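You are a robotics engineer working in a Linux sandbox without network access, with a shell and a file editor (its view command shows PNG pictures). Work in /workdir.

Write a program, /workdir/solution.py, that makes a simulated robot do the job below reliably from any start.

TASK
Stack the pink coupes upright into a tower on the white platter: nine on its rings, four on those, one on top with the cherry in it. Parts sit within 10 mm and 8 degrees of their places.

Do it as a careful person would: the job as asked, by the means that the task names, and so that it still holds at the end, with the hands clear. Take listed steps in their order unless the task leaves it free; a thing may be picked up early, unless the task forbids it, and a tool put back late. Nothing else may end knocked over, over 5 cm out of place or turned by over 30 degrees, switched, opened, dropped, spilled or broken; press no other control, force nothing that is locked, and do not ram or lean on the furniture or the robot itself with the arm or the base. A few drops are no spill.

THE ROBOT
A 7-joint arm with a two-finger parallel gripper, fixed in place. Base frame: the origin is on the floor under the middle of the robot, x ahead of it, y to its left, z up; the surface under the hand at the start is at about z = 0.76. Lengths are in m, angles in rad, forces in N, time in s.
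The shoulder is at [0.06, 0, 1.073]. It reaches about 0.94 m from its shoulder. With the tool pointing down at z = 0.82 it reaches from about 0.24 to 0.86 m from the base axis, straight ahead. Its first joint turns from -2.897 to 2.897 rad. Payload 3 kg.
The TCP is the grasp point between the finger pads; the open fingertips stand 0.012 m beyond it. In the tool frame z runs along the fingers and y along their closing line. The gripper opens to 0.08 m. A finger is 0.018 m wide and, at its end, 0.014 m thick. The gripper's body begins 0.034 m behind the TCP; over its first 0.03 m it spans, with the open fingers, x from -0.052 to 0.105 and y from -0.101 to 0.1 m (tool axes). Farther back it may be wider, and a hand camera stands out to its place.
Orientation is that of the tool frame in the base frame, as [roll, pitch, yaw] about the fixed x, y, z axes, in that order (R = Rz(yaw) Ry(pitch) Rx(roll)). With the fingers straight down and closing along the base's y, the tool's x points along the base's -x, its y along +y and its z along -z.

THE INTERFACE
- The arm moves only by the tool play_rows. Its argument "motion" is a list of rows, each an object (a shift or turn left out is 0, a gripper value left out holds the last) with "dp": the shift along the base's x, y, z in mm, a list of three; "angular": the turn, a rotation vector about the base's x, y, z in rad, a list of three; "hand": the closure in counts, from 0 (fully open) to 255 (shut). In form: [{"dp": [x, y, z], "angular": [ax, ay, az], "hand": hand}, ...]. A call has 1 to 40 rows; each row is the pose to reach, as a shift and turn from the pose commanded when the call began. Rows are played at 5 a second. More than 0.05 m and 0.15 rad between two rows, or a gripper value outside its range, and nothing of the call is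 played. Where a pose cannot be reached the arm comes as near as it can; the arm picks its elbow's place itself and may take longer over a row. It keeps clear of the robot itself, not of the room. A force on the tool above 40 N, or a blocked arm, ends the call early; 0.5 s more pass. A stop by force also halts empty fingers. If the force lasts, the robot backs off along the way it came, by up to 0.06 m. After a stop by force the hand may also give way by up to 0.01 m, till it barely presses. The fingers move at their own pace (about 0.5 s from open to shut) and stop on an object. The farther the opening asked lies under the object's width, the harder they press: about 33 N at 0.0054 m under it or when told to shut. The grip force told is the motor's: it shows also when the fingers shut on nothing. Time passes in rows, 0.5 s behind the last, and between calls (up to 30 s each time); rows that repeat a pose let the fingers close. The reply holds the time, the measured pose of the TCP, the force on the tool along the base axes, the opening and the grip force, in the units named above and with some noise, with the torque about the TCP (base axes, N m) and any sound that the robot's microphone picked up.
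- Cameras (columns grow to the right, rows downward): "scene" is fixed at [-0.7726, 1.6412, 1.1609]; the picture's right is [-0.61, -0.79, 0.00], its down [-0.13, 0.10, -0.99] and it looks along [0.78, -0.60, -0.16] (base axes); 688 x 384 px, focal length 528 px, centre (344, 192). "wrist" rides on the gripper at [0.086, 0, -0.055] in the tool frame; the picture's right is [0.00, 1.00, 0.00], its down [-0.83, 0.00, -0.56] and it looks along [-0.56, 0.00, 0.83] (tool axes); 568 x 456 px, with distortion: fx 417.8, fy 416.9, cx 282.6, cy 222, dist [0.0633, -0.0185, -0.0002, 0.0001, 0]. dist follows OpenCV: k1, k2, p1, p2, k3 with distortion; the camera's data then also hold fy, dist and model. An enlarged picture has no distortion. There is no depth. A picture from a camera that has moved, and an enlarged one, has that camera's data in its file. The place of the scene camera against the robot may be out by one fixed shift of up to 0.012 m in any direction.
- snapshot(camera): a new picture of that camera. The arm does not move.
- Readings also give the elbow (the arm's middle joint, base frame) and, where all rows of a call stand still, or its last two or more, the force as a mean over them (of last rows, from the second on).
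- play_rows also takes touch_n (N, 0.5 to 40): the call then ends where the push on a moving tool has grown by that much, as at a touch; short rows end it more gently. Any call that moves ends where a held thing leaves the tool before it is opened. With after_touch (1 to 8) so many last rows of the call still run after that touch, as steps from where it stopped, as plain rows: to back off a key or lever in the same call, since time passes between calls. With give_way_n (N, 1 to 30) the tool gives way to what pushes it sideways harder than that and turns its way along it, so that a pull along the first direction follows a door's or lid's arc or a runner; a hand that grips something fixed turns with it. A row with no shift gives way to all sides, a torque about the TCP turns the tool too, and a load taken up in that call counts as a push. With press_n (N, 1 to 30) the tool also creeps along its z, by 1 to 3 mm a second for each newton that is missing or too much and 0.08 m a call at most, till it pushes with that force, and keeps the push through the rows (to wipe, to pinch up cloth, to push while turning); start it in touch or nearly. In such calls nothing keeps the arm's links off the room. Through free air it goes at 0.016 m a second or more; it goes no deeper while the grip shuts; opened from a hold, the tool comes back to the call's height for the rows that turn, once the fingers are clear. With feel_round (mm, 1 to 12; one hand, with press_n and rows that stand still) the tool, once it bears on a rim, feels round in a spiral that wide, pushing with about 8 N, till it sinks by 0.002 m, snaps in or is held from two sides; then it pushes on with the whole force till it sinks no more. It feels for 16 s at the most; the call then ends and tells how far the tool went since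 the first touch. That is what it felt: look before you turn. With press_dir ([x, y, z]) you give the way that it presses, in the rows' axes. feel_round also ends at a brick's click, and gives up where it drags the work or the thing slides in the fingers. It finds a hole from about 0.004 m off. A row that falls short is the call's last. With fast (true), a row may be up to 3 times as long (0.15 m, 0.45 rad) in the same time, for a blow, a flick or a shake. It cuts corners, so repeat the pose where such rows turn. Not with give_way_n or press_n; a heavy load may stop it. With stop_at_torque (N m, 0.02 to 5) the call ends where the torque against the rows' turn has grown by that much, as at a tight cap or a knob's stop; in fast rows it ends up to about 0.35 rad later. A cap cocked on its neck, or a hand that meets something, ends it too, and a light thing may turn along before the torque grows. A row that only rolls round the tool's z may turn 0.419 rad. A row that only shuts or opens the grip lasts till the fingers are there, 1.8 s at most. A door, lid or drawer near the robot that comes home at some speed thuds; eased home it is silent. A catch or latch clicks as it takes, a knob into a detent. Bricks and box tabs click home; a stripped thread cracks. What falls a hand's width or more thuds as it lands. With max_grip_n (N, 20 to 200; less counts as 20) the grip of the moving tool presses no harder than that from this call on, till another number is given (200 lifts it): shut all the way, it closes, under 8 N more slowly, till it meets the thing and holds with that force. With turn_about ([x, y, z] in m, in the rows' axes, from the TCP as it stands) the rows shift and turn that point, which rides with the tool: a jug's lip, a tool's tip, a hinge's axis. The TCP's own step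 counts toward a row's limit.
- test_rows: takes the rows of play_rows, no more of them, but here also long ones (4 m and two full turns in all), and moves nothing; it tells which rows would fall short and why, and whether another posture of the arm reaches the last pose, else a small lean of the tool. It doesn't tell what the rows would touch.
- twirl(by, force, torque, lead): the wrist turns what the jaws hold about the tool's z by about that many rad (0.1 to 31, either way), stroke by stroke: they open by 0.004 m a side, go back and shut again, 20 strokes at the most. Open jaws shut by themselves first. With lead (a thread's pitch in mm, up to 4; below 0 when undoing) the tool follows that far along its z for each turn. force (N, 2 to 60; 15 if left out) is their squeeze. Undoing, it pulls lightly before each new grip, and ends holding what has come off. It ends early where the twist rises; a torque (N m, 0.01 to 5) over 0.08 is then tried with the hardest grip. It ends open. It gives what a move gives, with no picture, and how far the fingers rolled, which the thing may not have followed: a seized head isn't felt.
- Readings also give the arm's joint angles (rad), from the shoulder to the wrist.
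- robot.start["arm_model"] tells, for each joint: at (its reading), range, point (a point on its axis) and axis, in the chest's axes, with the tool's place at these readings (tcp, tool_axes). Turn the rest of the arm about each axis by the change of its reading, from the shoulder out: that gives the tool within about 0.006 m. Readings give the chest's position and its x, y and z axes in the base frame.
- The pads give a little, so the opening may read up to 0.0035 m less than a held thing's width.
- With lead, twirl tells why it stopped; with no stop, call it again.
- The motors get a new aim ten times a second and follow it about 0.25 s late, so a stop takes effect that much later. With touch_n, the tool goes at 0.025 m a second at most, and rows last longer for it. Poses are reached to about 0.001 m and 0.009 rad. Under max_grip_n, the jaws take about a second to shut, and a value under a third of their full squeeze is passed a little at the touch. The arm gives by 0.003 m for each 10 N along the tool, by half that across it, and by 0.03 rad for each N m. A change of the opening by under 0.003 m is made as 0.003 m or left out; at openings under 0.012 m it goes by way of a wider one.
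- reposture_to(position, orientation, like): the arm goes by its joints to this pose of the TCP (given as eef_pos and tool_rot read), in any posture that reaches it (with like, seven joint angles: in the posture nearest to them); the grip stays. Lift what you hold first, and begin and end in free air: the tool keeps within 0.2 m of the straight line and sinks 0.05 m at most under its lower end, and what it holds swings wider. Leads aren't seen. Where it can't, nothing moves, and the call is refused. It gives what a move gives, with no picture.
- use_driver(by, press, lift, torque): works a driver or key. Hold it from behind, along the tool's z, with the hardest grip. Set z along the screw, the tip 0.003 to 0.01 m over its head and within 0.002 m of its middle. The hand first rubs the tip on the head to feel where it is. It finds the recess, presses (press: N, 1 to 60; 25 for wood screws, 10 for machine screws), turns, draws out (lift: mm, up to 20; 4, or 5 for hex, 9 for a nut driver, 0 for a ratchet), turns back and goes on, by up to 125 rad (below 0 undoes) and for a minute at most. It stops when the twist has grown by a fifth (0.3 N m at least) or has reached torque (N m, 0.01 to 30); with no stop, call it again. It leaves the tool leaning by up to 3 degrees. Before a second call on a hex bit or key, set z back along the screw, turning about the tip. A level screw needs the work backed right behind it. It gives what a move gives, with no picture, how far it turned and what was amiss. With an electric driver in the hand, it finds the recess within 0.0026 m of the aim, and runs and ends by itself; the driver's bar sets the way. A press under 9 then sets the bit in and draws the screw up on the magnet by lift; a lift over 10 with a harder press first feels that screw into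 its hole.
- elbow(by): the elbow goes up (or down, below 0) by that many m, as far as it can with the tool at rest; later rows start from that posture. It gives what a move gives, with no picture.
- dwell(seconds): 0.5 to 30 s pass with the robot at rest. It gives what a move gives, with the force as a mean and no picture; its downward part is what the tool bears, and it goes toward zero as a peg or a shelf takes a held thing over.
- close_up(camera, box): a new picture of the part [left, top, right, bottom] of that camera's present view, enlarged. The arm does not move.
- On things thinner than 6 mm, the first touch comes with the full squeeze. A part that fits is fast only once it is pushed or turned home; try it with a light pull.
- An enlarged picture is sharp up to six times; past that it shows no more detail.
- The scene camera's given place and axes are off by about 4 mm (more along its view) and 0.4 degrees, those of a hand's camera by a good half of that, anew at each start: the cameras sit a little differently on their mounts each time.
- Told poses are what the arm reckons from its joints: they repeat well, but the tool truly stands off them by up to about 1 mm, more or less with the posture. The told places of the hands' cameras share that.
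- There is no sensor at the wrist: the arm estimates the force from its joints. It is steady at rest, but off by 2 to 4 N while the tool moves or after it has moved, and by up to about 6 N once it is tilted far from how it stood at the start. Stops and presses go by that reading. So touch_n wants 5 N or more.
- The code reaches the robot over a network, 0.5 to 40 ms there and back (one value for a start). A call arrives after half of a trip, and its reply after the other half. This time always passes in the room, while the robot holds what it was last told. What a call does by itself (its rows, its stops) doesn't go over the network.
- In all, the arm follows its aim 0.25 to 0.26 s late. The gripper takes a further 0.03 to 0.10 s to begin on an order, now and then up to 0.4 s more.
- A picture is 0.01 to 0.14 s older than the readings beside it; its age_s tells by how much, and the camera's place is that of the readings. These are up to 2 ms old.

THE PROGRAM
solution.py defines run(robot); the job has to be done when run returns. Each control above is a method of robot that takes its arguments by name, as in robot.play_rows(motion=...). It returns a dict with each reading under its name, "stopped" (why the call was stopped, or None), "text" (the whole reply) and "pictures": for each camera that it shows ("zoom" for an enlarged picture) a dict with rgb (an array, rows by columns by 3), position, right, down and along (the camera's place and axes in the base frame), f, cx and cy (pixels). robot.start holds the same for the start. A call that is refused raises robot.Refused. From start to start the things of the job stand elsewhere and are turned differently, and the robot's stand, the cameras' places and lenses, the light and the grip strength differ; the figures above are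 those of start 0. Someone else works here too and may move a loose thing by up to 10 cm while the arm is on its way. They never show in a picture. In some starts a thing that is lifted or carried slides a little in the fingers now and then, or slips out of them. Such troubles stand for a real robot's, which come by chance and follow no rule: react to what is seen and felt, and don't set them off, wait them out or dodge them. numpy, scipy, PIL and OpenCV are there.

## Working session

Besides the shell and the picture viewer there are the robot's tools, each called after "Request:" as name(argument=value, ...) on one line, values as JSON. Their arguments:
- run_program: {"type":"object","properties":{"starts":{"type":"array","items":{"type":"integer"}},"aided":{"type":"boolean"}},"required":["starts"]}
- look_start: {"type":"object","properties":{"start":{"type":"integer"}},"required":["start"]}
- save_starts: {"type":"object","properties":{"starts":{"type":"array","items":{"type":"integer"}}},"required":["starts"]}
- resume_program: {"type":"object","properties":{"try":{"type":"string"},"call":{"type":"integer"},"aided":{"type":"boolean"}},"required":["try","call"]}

Start 0 reads:
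time: 0.0
eef_pos: [0.1799, 0.4525, 1.0068]
tool_rot: [3.142, 0.0, 3.141]
contact_force: [0.0, 0.0, 0.0]
ft_torque: [0.0, 0.0, 0.0]
gripper_width: 0.0801
grasp_force: 0.0
joint angles: [1.307, -0.154, 0.003, 2.424, 0.0, 0.871, 1.311]
elbow: [0.0681, 0.0323, 1.3979]
chest position: [-0.0001, -0.0, 1.0729]
chest axes: [[1.0, 0.0, 0.0], [0.0, 1.0, 0.0], [0.0, 0.0, 1.0]]
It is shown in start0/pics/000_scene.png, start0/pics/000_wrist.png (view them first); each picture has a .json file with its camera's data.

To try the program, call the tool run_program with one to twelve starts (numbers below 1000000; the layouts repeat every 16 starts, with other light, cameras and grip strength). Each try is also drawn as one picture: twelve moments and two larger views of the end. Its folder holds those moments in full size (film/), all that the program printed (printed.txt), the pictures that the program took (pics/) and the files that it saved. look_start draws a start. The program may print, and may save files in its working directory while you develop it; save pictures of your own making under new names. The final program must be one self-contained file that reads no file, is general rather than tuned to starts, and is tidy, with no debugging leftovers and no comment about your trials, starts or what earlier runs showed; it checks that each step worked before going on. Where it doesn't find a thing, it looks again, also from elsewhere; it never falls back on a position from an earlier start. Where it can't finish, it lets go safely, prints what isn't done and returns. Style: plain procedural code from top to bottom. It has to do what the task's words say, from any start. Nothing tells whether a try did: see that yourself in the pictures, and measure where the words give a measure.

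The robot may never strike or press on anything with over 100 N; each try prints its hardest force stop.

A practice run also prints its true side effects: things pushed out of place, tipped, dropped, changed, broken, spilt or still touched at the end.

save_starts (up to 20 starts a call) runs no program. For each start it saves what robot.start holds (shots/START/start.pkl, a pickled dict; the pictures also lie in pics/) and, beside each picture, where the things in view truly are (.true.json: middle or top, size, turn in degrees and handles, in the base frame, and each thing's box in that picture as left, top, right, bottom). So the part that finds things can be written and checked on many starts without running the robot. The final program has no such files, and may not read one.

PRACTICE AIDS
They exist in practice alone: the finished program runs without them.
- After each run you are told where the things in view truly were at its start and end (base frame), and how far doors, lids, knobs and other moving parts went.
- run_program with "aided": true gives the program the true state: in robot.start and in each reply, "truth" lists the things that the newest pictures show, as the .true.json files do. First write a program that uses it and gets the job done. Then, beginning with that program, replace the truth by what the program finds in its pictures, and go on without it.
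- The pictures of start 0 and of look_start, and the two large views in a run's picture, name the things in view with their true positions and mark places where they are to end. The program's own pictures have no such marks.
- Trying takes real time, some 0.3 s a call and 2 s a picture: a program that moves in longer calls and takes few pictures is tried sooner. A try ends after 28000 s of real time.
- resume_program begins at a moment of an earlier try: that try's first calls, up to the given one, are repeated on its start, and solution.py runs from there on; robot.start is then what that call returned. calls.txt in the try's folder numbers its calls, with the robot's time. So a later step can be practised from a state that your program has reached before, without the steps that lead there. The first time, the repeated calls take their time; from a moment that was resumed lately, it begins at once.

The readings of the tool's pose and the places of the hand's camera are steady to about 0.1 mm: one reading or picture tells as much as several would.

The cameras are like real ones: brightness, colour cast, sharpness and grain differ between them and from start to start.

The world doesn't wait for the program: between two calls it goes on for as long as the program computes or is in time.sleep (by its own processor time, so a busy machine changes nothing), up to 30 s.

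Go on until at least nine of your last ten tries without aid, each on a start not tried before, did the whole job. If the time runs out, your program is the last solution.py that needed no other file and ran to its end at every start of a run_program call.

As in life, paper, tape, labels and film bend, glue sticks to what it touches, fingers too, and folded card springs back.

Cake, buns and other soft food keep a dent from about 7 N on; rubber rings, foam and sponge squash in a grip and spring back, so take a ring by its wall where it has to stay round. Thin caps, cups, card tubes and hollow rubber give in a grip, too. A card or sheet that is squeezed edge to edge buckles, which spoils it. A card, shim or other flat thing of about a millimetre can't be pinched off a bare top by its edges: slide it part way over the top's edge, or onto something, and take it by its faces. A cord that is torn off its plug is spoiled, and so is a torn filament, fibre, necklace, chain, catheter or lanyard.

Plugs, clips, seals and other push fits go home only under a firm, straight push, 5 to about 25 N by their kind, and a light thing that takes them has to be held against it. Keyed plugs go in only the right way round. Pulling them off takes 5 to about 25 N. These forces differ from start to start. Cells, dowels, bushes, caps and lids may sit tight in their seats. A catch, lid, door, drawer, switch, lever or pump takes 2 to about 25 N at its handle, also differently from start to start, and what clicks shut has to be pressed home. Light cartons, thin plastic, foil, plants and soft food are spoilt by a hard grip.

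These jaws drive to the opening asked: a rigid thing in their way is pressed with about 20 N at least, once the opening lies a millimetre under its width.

```bash
cd /workdir; ls -laR . | head -50; cat start0/pics/*.json; nproc; free -g; python3 -c "import sys, numpy, scipy, cv2, PIL; print(sys.version, numpy.__version__, scipy.__version__, cv2.__version__)"
```

```text
.:
total 16
drwxr-xr-x  4 agent agent 4096 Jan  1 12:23 .
drwxr-xr-x 22 root  root  4096 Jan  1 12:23 ..
drwxr-xr-x  2 agent agent 4096 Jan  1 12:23 pics
drwxr-xr-x  3 agent agent 4096 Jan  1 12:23 start0

./pics:
total 8
drwxr-xr-x 2 agent agent 4096 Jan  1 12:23 .
drwxr-xr-x 4 agent agent 4096 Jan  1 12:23 ..

./start0:
total 12
drwxr-xr-x 3 agent agent 4096 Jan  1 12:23 .
drwxr-xr-x 4 agent agent 4096 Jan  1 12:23 ..
drwxr-xr-x 2 agent agent 4096 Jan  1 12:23 pics

./start0/pics:
total 752
drwxr-xr-x 2 agent agent   4096 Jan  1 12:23 .
drwxr-xr-x 3 agent agent   4096 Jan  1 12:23 ..
-rw-r--r-- 1 agent agent    197 Jan  1  1970 000_scene.json
-rw-r--r-- 1 agent agent 380194 Jan  1  1970 000_scene.png
-rw-r--r-- 1 agent agent    270 Jan  1  1970 000_wrist.json
-rw-r--r-- 1 agent agent 369924 Jan  1  1970 000_wrist.png
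{"position": [-0.7726, 1.6412, 1.1609], "right": [-0.6069, -0.7948, 0.0], "down": [-0.13, 0.0993, -0.9865], "along": [0.7841, -0.5987, -0.1636], "f": 527.5, "cx": 344.0, "cy": 192.0, "age_s": 0.05}{"position": [0.0936, 0.453, 1.0609], "right": [0.0005, 1.0, -0.0009], "down": [0.8266, 0.0, 0.5627], "along": [0.5627, -0.0011, -0.8266], "f": 417.8, "cx": 282.6, "cy": 222.0, "fy": 416.9, "dist": [0.0633, -0.0185, -0.0002, 0.0001, 0], "model": "radial", "age_s": 0.04}2
               total        used        free      shared  buff/cache   available
Mem:               3           0           3           0           0           3
Swap:              0           0           0
3.13.15 (main, Aug  5 2026, 12:25:43) [GCC 15.3.0] 2.3.5 1.16.1 4.12.0
```

View /workdir/start0/pics/000_scene.png

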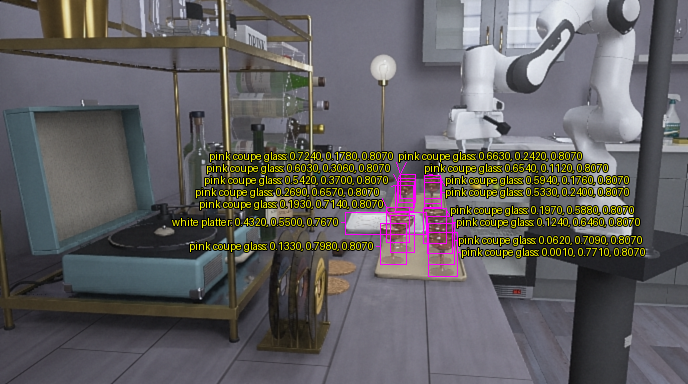

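View /workdir/start0/pics/000_wrist.png

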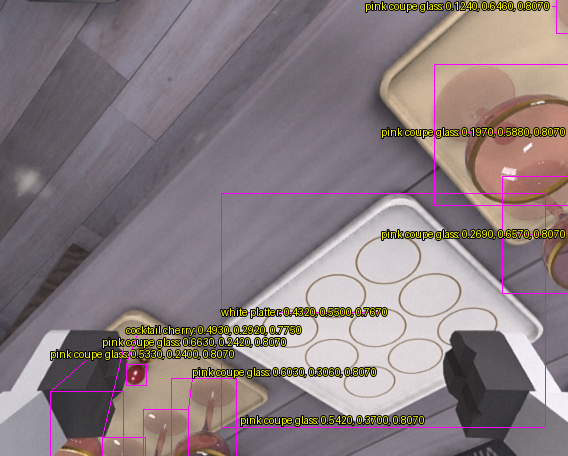

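Request:
save_starts(starts=[0,1,2,3,4,5,6,7,8,9,10,11,12,13,14,15])

```text
shots/0: start.pkl, pics/000_scene.true.json, pics/000_wrist.true.json
shots/1: start.pkl, pics/000_scene.true.json, pics/000_wrist.true.json
shots/2: start.pkl, pics/000_scene.true.json, pics/000_wrist.true.json
shots/3: start.pkl, pics/000_scene.true.json, pics/000_wrist.true.json
shots/4: start.pkl, pics/000_scene.true.json, pics/000_wrist.true.json
shots/5: start.pkl, pics/000_scene.true.json, pics/000_wrist.true.json
shots/6: start.pkl, pics/000_scene.true.json, pics/000_wrist.true.json
shots/7: start.pkl, pics/000_scene.true.json, pics/000_wrist.true.json
shots/8: start.pkl, pics/000_scene.true.json, pics/000_wrist.true.json
shots/9: start.pkl, pics/000_scene.true.json, pics/000_wrist.true.json
shots/10: start.pkl, pics/000_scene.true.json, pics/000_wrist.true.json
shots/11: start.pkl, pics/000_scene.true.json, pics/000_wrist.true.json
shots/12: start.pkl, pics/000_scene.true.json, pics/000_wrist.true.json
shots/13: start.pkl, pics/000_scene.true.json, pics/000_wrist.true.json
shots/14: start.pkl, pics/000_scene.true.json, pics/000_wrist.true.json
shots/15: start.pkl, pics/000_scene.true.json, pics/000_wrist.true.json
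```

Request:
look_start(start=1)

```text
time: 0.0
eef_pos: [0.5116, 0.1896, 1.0121]
tool_rot: [-3.142, 0.0, -3.141]
contact_force: [0.0, 0.0, 0.0]
ft_torque: [0.0, 0.0, 0.0]
gripper_width: 0.08
grasp_force: 0.0
joint angles: [0.393, -0.099, 0.005, 2.347, 0.0, 0.894, 0.398]
elbow: [0.1069, 0.0199, 1.396]
chest position: [-0.0002, -0.0001, 1.0731]
chest axes: [[1.0, -0.0002, 0.0], [0.0002, 1.0, 0.0], [0.0, 0.0, 1.0]]
pictures: runs/002_start1/pics/000_scene.png, runs/002_start1/pics/000_wrist.png
```

```bash
cd /workdir; cat shots/0/pics/000_scene.true.json; echo; cat shots/0/pics/000_wrist.true.json; echo; python3 -c "
import pickle
d=pickle.load(open('shots/0/start.pkl','rb'))
for k,v in d.items():
    if k!='pictures': print(k, v)
    else:
        for c,p in v.items(): print(c, {a:(b if a!='rgb' else b.shape) for a,b in p.items()})
"
```

```text
{"time_s": 0.0, "things": [{"name": "white platter", "centre": [0.432, 0.55, 0.767], "size": [0.24, 0.24, 0.014], "yaw": -44.0, "tilt": 0, "foot_top_z": [0.76, 0.774], "box": [345, 212, 426, 234]}, {"name": "pink coupe glass", "centre": [0.001, 0.771, 0.807], "size": [0.062, 0.062, 0.084], "yaw": -45.0, "tilt": 0, "foot_top_z": [0.765, 0.849], "box": [428, 232, 457, 276]}, {"name": "pink coupe glass", "centre": [0.062, 0.709, 0.807], "size": [0.062, 0.062, 0.084], "yaw": -45.0, "tilt": 0, "foot_top_z": [0.765, 0.849], "box": [428, 223, 454, 264]}, {"name": "pink coupe glass", "centre": [0.124, 0.646, 0.807], "size": [0.062, 0.062, 0.084], "yaw": -45.0, "tilt": 0, "foot_top_z": [0.765, 0.849], "box": [427, 216, 452, 253]}, {"name": "pink coupe glass", "centre": [0.197, 0.588, 0.807], "size": [0.062, 0.062, 0.084], "yaw": 160.0, "tilt": 0, "foot_top_z": [0.765, 0.849], "box": [423, 208, 446, 243]}, {"name": "pink coupe glass",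 "centre": [0.133, 0.798, 0.807], "size": [0.062, 0.062, 0.084], "yaw": -79.0, "tilt": 0, "foot_top_z": [0.765, 0.849], "box": [380, 223, 406, 264]}, {"name": "pink coupe glass", "centre": [0.193, 0.714, 0.807], "size": [0.062, 0.062, 0.084], "yaw": -45.0, "tilt": 0, "foot_top_z": [0.765, 0.849], "box": [390, 215, 414, 252]}, {"name": "pink coupe glass", "centre": [0.269, 0.657, 0.807], "size": [0.062, 0.062, 0.084], "yaw": 148.0, "tilt": 0, "foot_top_z": [0.765, 0.849], "box": [386, 207, 409, 242]}, {"name": "pink coupe glass", "centre": [0.533, 0.24, 0.807], "size": [0.062, 0.062, 0.084], "yaw": -46.0, "tilt": 0, "foot_top_z": [0.765, 0.849], "box": [424, 182, 441, 207]}, {"name": "pink coupe glass", "centre": [0.594, 0.176, 0.807], "size": [0.062, 0.062, 0.084], "yaw": -46.0, "tilt": 0, "foot_top_z": [0.765, 0.849], "box": [424, 178, 441, 203]}, {"name": "pink coupe glass", "centre": [0.654, 0.112, 0.807], "size": [0.062, 0.062, 0.084], "yaw": -46.0, "tilt": 0, "foot_top_z": [0.765, 0.849], "box": [424, 175, 440, 198]}, {"name": "pink coupe glass", "centre": [0.542, 0.37, 0.807], "size": [0.062, 0.062, 0.084], "yaw": -46.0, "tilt": 0, "foot_top_z": [0.765, 0.849], "box": [395, 185, 413, 211]}, {"name": "pink coupe glass", "centre": [0.603, 0.306, 0.807], "size": [0.062, 0.062, 0.084], "yaw": -46.0, "tilt": 0, "foot_top_z": [0.765, 0.849], "box": [397, 181, 414, 207]}, {"name": "pink coupe glass", "centre": [0.663, 0.242, 0.807], "size": [0.062, 0.062, 0.084], "yaw": -46.0, "tilt": 0, "foot_top_z": [0.765, 0.849], "box": [398, 178, 415, 202]}, {"name": "pink coupe glass", "centre": [0.724, 0.178, 0.807], "size": [0.062, 0.062, 0.084], "yaw": -46.0, "tilt": 0, "foot_top_z": [0.765, 0.849], "box": [400, 174, 415, 198]}, {"name": "cocktail cherry", "centre": [0.493, 0.292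, 0.775], "size": [0.021, 0.021, 0.021], "yaw": 50.0, "tilt": 0, "foot_top_z": [0.765, 0.786]}]}
{"time_s": 0.0, "things": [{"name": "white platter", "centre": [0.432, 0.55, 0.767], "size": [0.24, 0.24, 0.014], "yaw": -44.0, "tilt": 0, "foot_top_z": [0.76, 0.774], "box": [221, 193, 545, 427]}, {"name": "pink coupe glass", "centre": [0.001, 0.771, 0.807], "size": [0.062, 0.062, 0.084], "yaw": -45.0, "tilt": 0, "foot_top_z": [0.765, 0.849]}, {"name": "pink coupe glass", "centre": [0.062, 0.709, 0.807], "size": [0.062, 0.062, 0.084], "yaw": -45.0, "tilt": 0, "foot_top_z": [0.765, 0.849]}, {"name": "pink coupe glass", "centre": [0.124, 0.646, 0.807], "size": [0.062, 0.062, 0.084], "yaw": -45.0, "tilt": 0, "foot_top_z": [0.765, 0.849], "box": [556, -18, 584, 33]}, {"name": "pink coupe glass", "centre": [0.197, 0.588, 0.807], "size": [0.062, 0.062, 0.084], "yaw": 160.0, "tilt": 0, "foot_top_z": [0.765, 0.849], "box": [434, 64, 582, 205]}, {"name": "pink coupe glass", "centre": [0.133, 0.798, 0.807], "size": [0.062, 0.062, 0.084], "yaw": -79.0, "tilt": 0, "foot_top_z": [0.765, 0.849]}, {"name": "pink coupe glass", "centre": [0.193, 0.714, 0.807], "size": [0.062, 0.062, 0.084], "yaw": -45.0, "tilt": 0, "foot_top_z": [0.765, 0.849]}, {"name": "pink coupe glass", "centre": [0.269, 0.657, 0.807], "size": [0.062, 0.062, 0.084], "yaw": 148.0, "tilt": 0, "foot_top_z": [0.765, 0.849], "box": [502, 176, 581, 293]}, {"name": "pink coupe glass", "centre": [0.533, 0.24, 0.807], "size": [0.062, 0.062, 0.084], "yaw": -46.0, "tilt": 0, "foot_top_z": [0.765, 0.849], "box": [50, 391, 123, 460]}, {"name": "pink coupe glass", "centre": [0.594, 0.176, 0.807], "size": [0.062, 0.062, 0.084], "yaw": -46.0, "tilt": 0, "foot_top_z": [0.765, 0.849]}, {"name": "pink coupe glass", "centre": [0.654, 0.112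, 0.807], "size": [0.062, 0.062, 0.084], "yaw": -46.0, "tilt": 0, "foot_top_z": [0.765, 0.849]}, {"name": "pink coupe glass", "centre": [0.542, 0.37, 0.807], "size": [0.062, 0.062, 0.084], "yaw": -46.0, "tilt": 0, "foot_top_z": [0.765, 0.849], "box": [171, 378, 236, 458]}, {"name": "pink coupe glass", "centre": [0.603, 0.306, 0.807], "size": [0.062, 0.062, 0.084], "yaw": -46.0, "tilt": 0, "foot_top_z": [0.765, 0.849], "box": [143, 409, 188, 458]}, {"name": "pink coupe glass", "centre": [0.663, 0.242, 0.807], "size": [0.062, 0.062, 0.084], "yaw": -46.0, "tilt": 0, "foot_top_z": [0.765, 0.849], "box": [102, 437, 145, 459]}, {"name": "pink coupe glass", "centre": [0.724, 0.178, 0.807], "size": [0.062, 0.062, 0.084], "yaw": -46.0, "tilt": 0, "foot_top_z": [0.765, 0.849]}, {"name": "cocktail cherry", "centre": [0.493, 0.292, 0.775], "size": [0.021, 0.021, 0.021], "yaw": 50.0, "tilt": 0, "foot_top_z": [0.765, 0.786], "box": [126, 364, 146, 385]}]}
stopped None
text time: 0.0
eef_pos: [0.1799, 0.4525, 1.0068]
tool_rot: [3.142, 0.0, 3.141]
contact_force: [0.0, 0.0, 0.0]
ft_torque: [0.0, 0.0, 0.0]
gripper_width: 0.0801
grasp_force: 0.0
joint angles: [1.307, -0.154, 0.003, 2.424, 0.0, 0.871, 1.311]
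elbow: [0.0681, 0.0323, 1.3979]
chest position: [-0.0001, -0.0, 1.0729]
chest axes: [[1.0, 0.0, 0.0], [0.0, 1.0, 0.0], [0.0, 0.0, 1.0]]
time 0.0
eef_pos [0.1799, 0.4525, 1.0068]
tool_rot [3.142, 0.0, 3.141]
contact_force [0.0, 0.0, 0.0]
ft_torque [0.0, 0.0, 0.0]
gripper_width 0.0801
grasp_force 0.0
joint angles [1.307, -0.154, 0.003, 2.424, 0.0, 0.871, 1.311]
elbow [0.0681, 0.0323, 1.3979]
chest position [-0.0001, -0.0, 1.0729]
chest axes [[1.0, 0.0, 0.0], [0.0, 1.0, 0.0], [0.0, 0.0, 1.0]]
scene {'position': array([-0.7726,  1.6412,  1.1609]), 'right': array([-0.6069, -0.7948,  0.    ]), 'down': array([-0.13  ,  0.0993, -0.9865]), 'along': array([ 0.7841, -0.5987, -0.1636]), 'f': 527.5, 'cx': 344.0, 'cy': 192.0, 'age_s': 0.05, 'rgb': (384, 688, 3)}
wrist {'position': array([0.0936, 0.453 , 1.0609]), 'right': array([ 5.e-04,  1.e+00, -9.e-04]), 'down': array([0.8266, 0.    , 0.5627]), 'along': array([ 0.5627, -0.0011, -0.8266]), 'f': 417.8, 'cx': 282.6, 'cy': 222.0, 'fy': 416.9, 'dist': array([ 0.0633, -0.0185, -0.0002,  0.0001,  0.    ]), 'model': 'radial', 'age_s': 0.04, 'rgb': (456, 568, 3)}
arm_model {'at': [1.30778, -0.15341, 0.00401, 2.42374, 0.00052, 0.87127, 1.31144], 'range': [[-2.86234, 2.86234], [-1.72788, 1.72788], [-2.86234, 2.86234], [0.10472, 3.03687], [-2.86234, 2.86234], [-0.57596, 3.12414], [-3.64774, 2.07694]], 'point': [[0.06, 0.0, 0.0], [0.06, 0.0, 0.0], [0.0474, -0.0467, 0.3123], [0.0683, 0.0322, 0.3249], [0.1573, 0.3675, 0.1408], [0.1573, 0.3675, 0.1408], [0.1799, 0.4526, 0.0338]], 'axis': [[0.0, 0.0, 1.0], [-0.9656, 0.2601, 0.0], [-0.0398, -0.1476, 0.9882], [-0.9666, 0.2562, -0.0006], [0.1964, 0.7396, -0.6438], [-0.9666, 0.2565, -0.0003], [0.0003, 0.0001, -1.0]], 'slides': [False, False, False, False, False, False, False], 'tcp': [0.1799, 0.4526, -0.0662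], 'tool_axes': [[-1.0, 0.0, -0.0003], [0.0, 1.0, 0.0001], [0.0003, 0.0001, -1.0]]}
```

```bash
cd /workdir; python3 -c "
import pickle, numpy as np
from PIL import Image
ims=[];iw=[]
for s in range(16):
    d=pickle.load(open(f'shots/{s}/start.pkl','rb'))
    ims.append(d['pictures']['scene']['rgb']); iw.append(d['pictures']['wrist']['rgb'])
    print(s, d['eef_pos'], d['tool_rot'], d['pictures']['scene']['position'], d['pictures']['scene']['f'], ims[-1].shape, iw[-1].shape, d['pictures']['wrist']['f'])
def grid(l,n):
    h=max(i.shape[0] for i in l); w=max(i.shape[1] for i in l)
    G=np.zeros((h*((len(l)+n-1)//n),w*n,3),np.uint8)
    for k,i in enumerate(l): G[k//n*h:k//n*h+i.shape[0],k%n*w:k%n*w+i.shape[1]]=i
    return G
import os; os.makedirs('tmp',exist_ok=True)
Image.fromarray(grid(ims[:8],2)).save('tmp/sc0.png');Image.fromarray(grid(ims[8:],2)).save('tmp/sc1.png')
Image.fromarray(grid(iw,4)).save('tmp/w0.png')
"
```

```text
0 [0.1799, 0.4525, 1.0068] [3.142, 0.0, 3.141] [-0.7726  1.6412  1.1609] 527.5 (384, 688, 3) (456, 568, 3) 417.8
1 [0.5116, 0.1896, 1.0121] [-3.142, 0.0, -3.141] [-0.0469  1.1531  1.4182] 497.9 (384, 688, 3) (456, 568, 3) 417.8
2 [0.445, 0.2735, 1.0805] [3.141, -0.002, -3.141] [-0.7233  0.6545  1.3495] 426.9 (384, 688, 3) (456, 568, 3) 417.8
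3 [0.0184, 0.4002, 1.0082] [-3.142, 0.0, -3.14] [ 0.5932 -0.4346  1.1506] 527.5 (384, 688, 3) (456, 568, 3) 417.8
4 [0.2648, -0.3358, 1.0747] [-3.142, 0.0, -3.142] [1.0957 0.8036 1.3899] 527.5 (384, 688, 3) (456, 568, 3) 417.8
5 [-0.0409, 0.5033, 1.0483] [3.142, 0.0, 3.141] [ 0.7951 -0.3278  1.2505] 479.1 (384, 688, 3) (456, 568, 3) 417.8
6 [0.3582, 0.3272, 1.0771] [3.141, 0.0, -3.141] [ 0.7407 -0.4635  1.1273] 527.5 (384, 688, 3) (456, 568, 3) 417.8
7 [0.4607, 0.1262, 1.0062] [-3.141, 0.001, 3.142] [-0.685   1.1192  1.2914] 510.8 (384, 688, 3) (456, 568, 3) 417.8
8 [0.1281, 0.454, 1.05] [3.141, 0.0, -3.142] [-1.2182  0.6852  1.2557] 527.5 (384, 688, 3) (456, 568, 3) 417.8
9 [0.3587, 0.4297, 1.0379] [-3.14, 0.0, -3.142] [-0.4392  1.3872  1.1727] 516.7 (384, 688, 3) (456, 568, 3) 417.8
10 [0.1445, 0.3601, 1.0778] [3.142, 0.0, -3.14] [-0.7521  1.5678  1.4675] 527.5 (384, 688, 3) (456, 568, 3) 417.8
11 [-0.1299, 0.5407, 1.0479] [-3.141, 0.0, -3.139] [-0.8804  0.6279  1.2608] 475.2 (384, 688, 3) (456, 568, 3) 417.8
12 [0.0653, 0.456, 1.097] [-3.142, 0.001, -3.14] [ 0.5405 -0.3892  1.3867] 455.2 (384, 688, 3) (456, 568, 3) 417.8
13 [0.3952, 0.2814, 1.0081] [-3.142, 0.0, -3.142] [-0.5957  1.4464  1.3502] 527.5 (384, 688, 3) (456, 568, 3) 417.8
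14 [0.0594, 0.3802, 1.0785] [3.14, -0.002, -3.141] [ 0.6206 -0.3349  1.2573] 488.2 (384, 688, 3) (456, 568, 3) 417.8
15 [0.4609, -0.0231, 1.0474] [-3.141, 0.0, -3.142] [0.5106 1.4195 1.331 ] 527.5 (384, 688, 3) (456, 568, 3) 417.8
```

View /workdir/tmp/sc0.png

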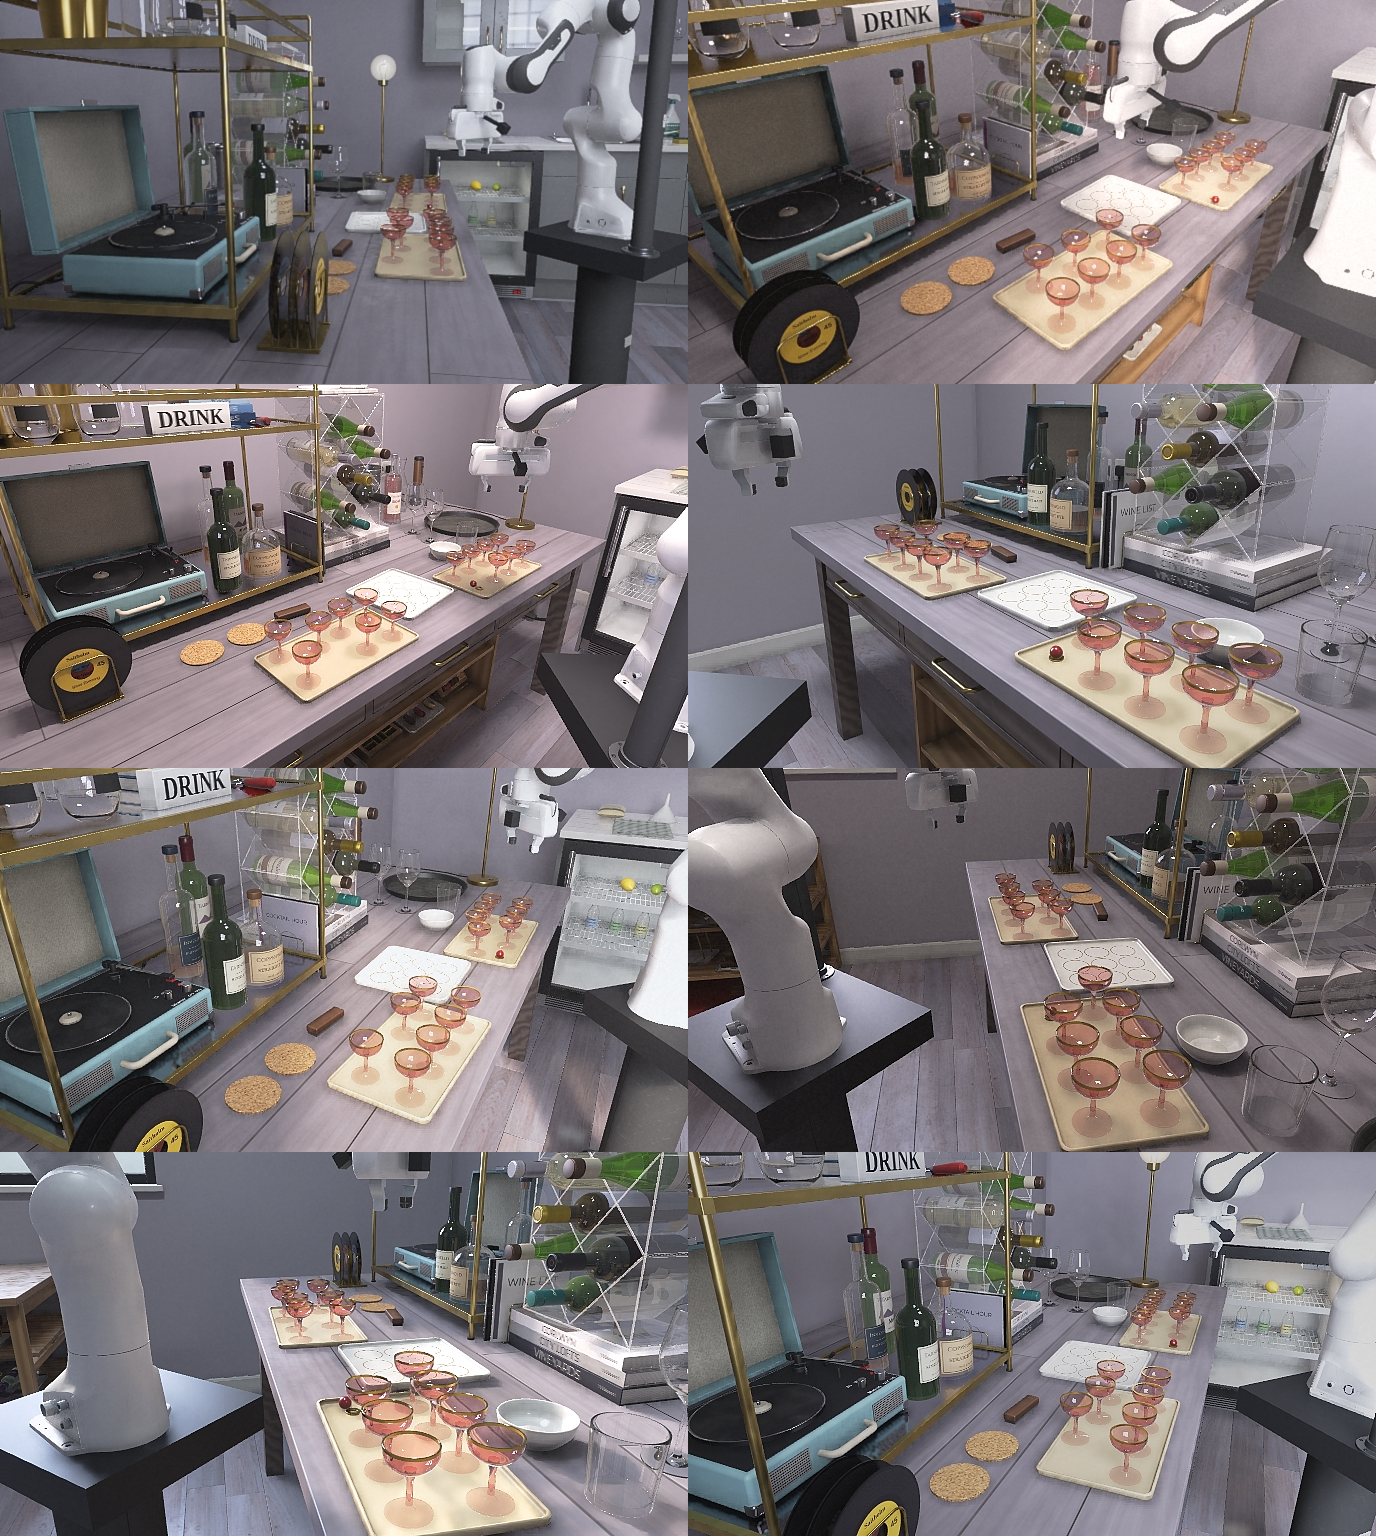

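View /workdir/tmp/sc1.png

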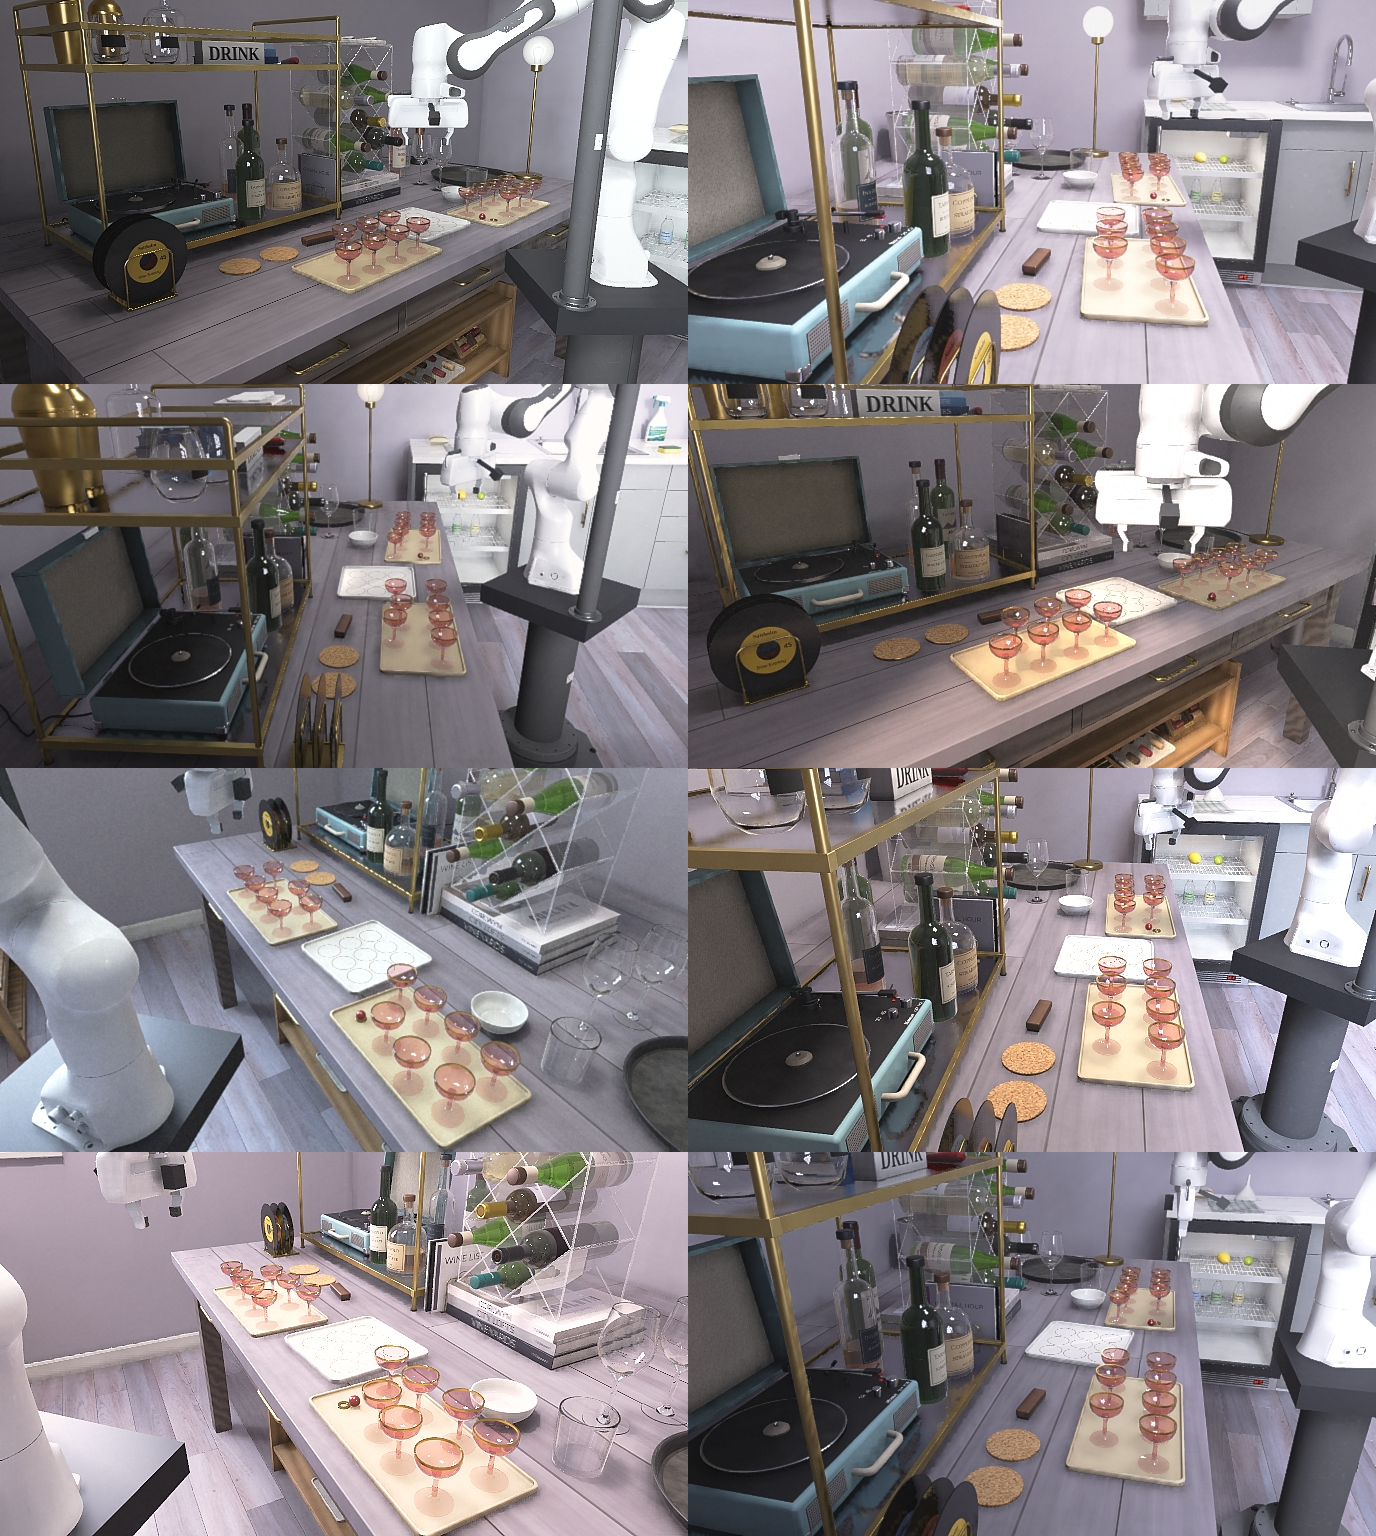

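View /workdir/tmp/w0.png

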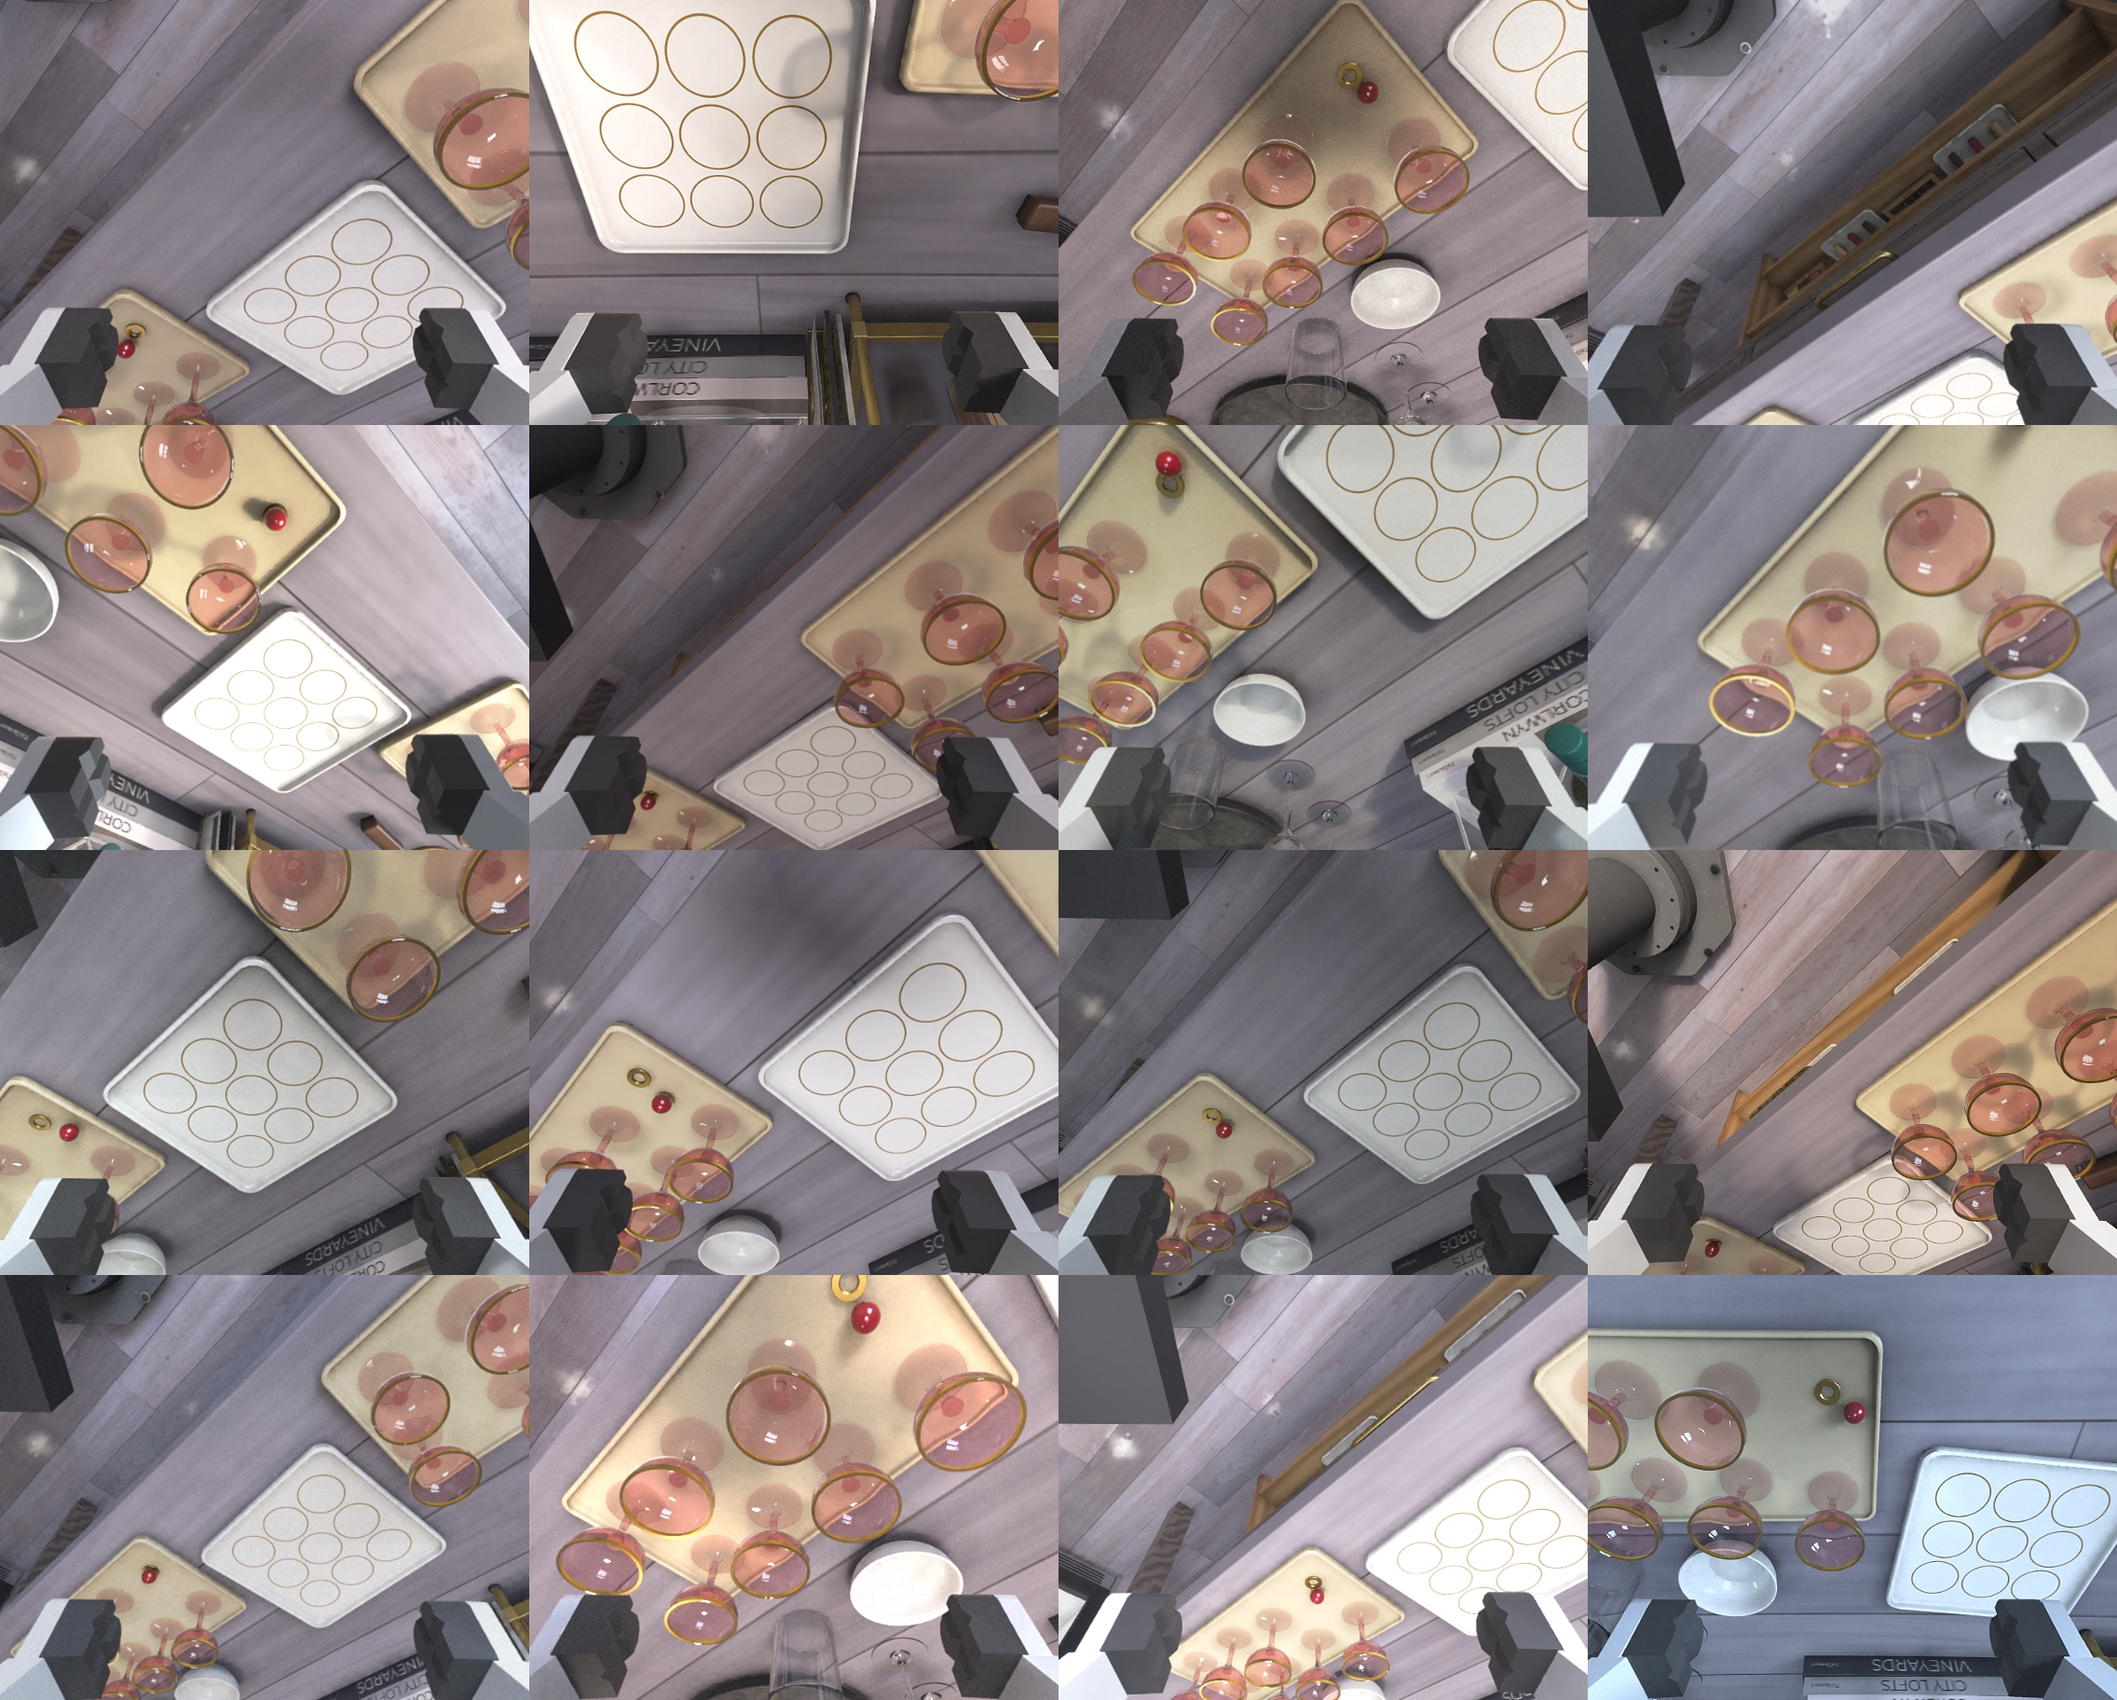

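```bash
cd /workdir; cat > tmp/geo.py <<'E'
import json, numpy as np, pickle
for s in range(16):
    T={}
    for c in ('scene','wrist'):
        for t in json.load(open(f'shots/{s}/pics/000_{c}.true.json'))['things']:
            T[(t['name'],tuple(t['centre']))]=t
    T=list(T.values())
    P=[t for t in T if 'platter' in t['name']][0]
    G=np.array([t['centre'] for t in T if 'coupe' in t['name']])
    C=[t for t in T if 'cherry' in t['name']]
    D=np.linalg.norm(G[:,None,:2]-G[None,:,:2],axis=2)+np.eye(len(G))
    print(s,set(t['name'] for t in T)-{'white platter','pink coupe glass','cocktail cherry'},P['centre'],P['size'],P['yaw'],'r %.3f az %.0f'%(np.hypot(*P['centre'][:2]),np.degrees(np.arctan2(P['centre'][1],P['centre'][0]))),len(G),set(tuple(t['size']) for t in T if 'coupe' in t['name']),set(G[:,2]),'mind',np.sort(D.min(1)).round(3)[:6],'rmax %.3f'%np.hypot(G[:,0]-.06,G[:,1]).max(),'rmin %.3f'%np.hypot(G[:,0]-.06,G[:,1]).min(),[(c['centre'],c['size']) for c in C])
E
python3 tmp/geo.py
```

```text
0 set() [0.432, 0.55, 0.767] [0.24, 0.24, 0.014] -44.0 r 0.699 az 52 14 {(0.062, 0.062, 0.084)} {np.float64(0.807)} mind [0.087 0.087 0.088 0.088 0.088 0.088] rmax 0.801 rmin 0.530 [([0.493, 0.292, 0.775], [0.021, 0.021, 0.021])]
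1 set() [0.562, 0.124, 0.767] [0.24, 0.24, 0.014] -91.0 r 0.576 az 12 14 {(0.062, 0.062, 0.084)} {np.float64(0.807)} mind [0.087 0.087 0.088 0.088 0.088 0.088] rmax 0.690 rmin 0.362 [([0.376, -0.046, 0.775], [0.021, 0.021, 0.021])]
2 set() [0.425, 0.541, 0.767] [0.24, 0.24, 0.014] -40.0 r 0.688 az 52 14 {(0.062, 0.062, 0.084)} {np.float64(0.807)} mind [0.083 0.083 0.088 0.088 0.088 0.088] rmax 0.839 rmin 0.521 [([0.476, 0.313, 0.775], [0.021, 0.021, 0.021])]
3 set() [0.51, 0.561, 0.767] [0.24, 0.24, 0.014] -41.0 r 0.758 az 48 14 {(0.062, 0.062, 0.084)} {np.float64(0.807)} mind [0.088 0.088 0.088 0.088 0.088 0.088] rmax 0.838 rmin 0.587 [([0.535, 0.297, 0.776], [0.021, 0.021, 0.021])]
4 set() [0.559, -0.304, 0.767] [0.24, 0.24, 0.014] -135.0 r 0.636 az -29 14 {(0.062, 0.062, 0.084)} {np.float64(0.807)} mind [0.088 0.088 0.088 0.088 0.088 0.088] rmax 0.762 rmin 0.422 [([0.296, -0.322, 0.776], [0.021, 0.021, 0.021])]
5 set() [0.368, 0.553, 0.767] [0.24, 0.24, 0.014] -47.0 r 0.664 az 56 14 {(0.062, 0.062, 0.084)} {np.float64(0.807)} mind [0.088 0.088 0.088 0.088 0.088 0.088] rmax 0.775 rmin 0.459 [([0.392, 0.296, 0.776], [0.021, 0.021, 0.021])]
6 set() [0.339, 0.453, 0.767] [0.24, 0.24, 0.014] -45.0 r 0.566 az 53 14 {(0.062, 0.062, 0.084)} {np.float64(0.807)} mind [0.081 0.081 0.087 0.088 0.088 0.088] rmax 0.710 rmin 0.386 [([0.344, 0.2, 0.775], [0.021, 0.021, 0.021])]
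7 set() [0.37, 0.497, 0.767] [0.24, 0.24, 0.014] -45.0 r 0.620 az 53 14 {(0.062, 0.062, 0.084)} {np.float64(0.807)} mind [0.088 0.088 0.088 0.088 0.088 0.088] rmax 0.716 rmin 0.438 [([0.399, 0.236, 0.776], [0.021, 0.021, 0.021])]
8 set() [0.323, 0.44, 0.767] [0.24, 0.24, 0.014] -47.0 r 0.546 az 54 14 {(0.062, 0.062, 0.084)} {np.float64(0.807)} mind [0.088 0.088 0.088 0.088 0.088 0.088] rmax 0.679 rmin 0.387 [([0.367, 0.23, 0.775], [0.021, 0.021, 0.021])]
9 set() [0.516, 0.559, 0.767] [0.24, 0.24, 0.014] -45.0 r 0.761 az 47 14 {(0.062, 0.062, 0.084)} {np.float64(0.807)} mind [0.084 0.084 0.088 0.088 0.088 0.088] rmax 0.801 rmin 0.576 [([0.55, 0.293, 0.775], [0.021, 0.021, 0.021])]
10 set() [0.36, 0.5, 0.767] [0.24, 0.24, 0.014] -45.0 r 0.616 az 54 14 {(0.062, 0.062, 0.084)} {np.float64(0.807)} mind [0.084 0.084 0.087 0.087 0.088 0.088] rmax 0.725 rmin 0.424 [([0.411, 0.237, 0.775], [0.021, 0.021, 0.021])]
11 set() [0.328, 0.588, 0.767] [0.24, 0.24, 0.014] -48.0 r 0.673 az 61 14 {(0.062, 0.062, 0.084)} {np.float64(0.807)} mind [0.088 0.088 0.088 0.088 0.088 0.088] rmax 0.816 rmin 0.447 [([0.359, 0.332, 0.776], [0.021, 0.021, 0.021])]
12 set() [0.349, 0.532, 0.767] [0.24, 0.24, 0.014] 139.0 r 0.636 az 57 14 {(0.062, 0.062, 0.084)} {np.float64(0.807)} mind [0.083 0.083 0.084 0.084 0.088 0.088] rmax 0.818 rmin 0.459 [([0.392, 0.296, 0.776], [0.021, 0.021, 0.021])]
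13 set() [0.303, 0.563, 0.767] [0.24, 0.24, 0.014] -47.0 r 0.639 az 62 14 {(0.062, 0.062, 0.084)} {np.float64(0.807)} mind [0.085 0.085 0.088 0.088 0.088 0.088] rmax 0.840 rmin 0.446 [([0.37, 0.333, 0.775], [0.021, 0.021, 0.021])]
14 set() [0.342, 0.598, 0.767] [0.24, 0.24, 0.014] -41.0 r 0.689 az 60 14 {(0.062, 0.062, 0.084)} {np.float64(0.807)} mind [0.077 0.077 0.082 0.085 0.085 0.085] rmax 0.841 rmin 0.515 [([0.41, 0.372, 0.775], [0.021, 0.021, 0.021])]
15 set() [0.689, 0.156, 0.767] [0.24, 0.24, 0.014] -96.0 r 0.706 az 13 14 {(0.062, 0.062, 0.084)} {np.float64(0.807)} mind [0.088 0.088 0.088 0.088 0.088 0.088] rmax 0.783 rmin 0.461 [([0.518, -0.018, 0.775], [0.021, 0.021, 0.021])]
```

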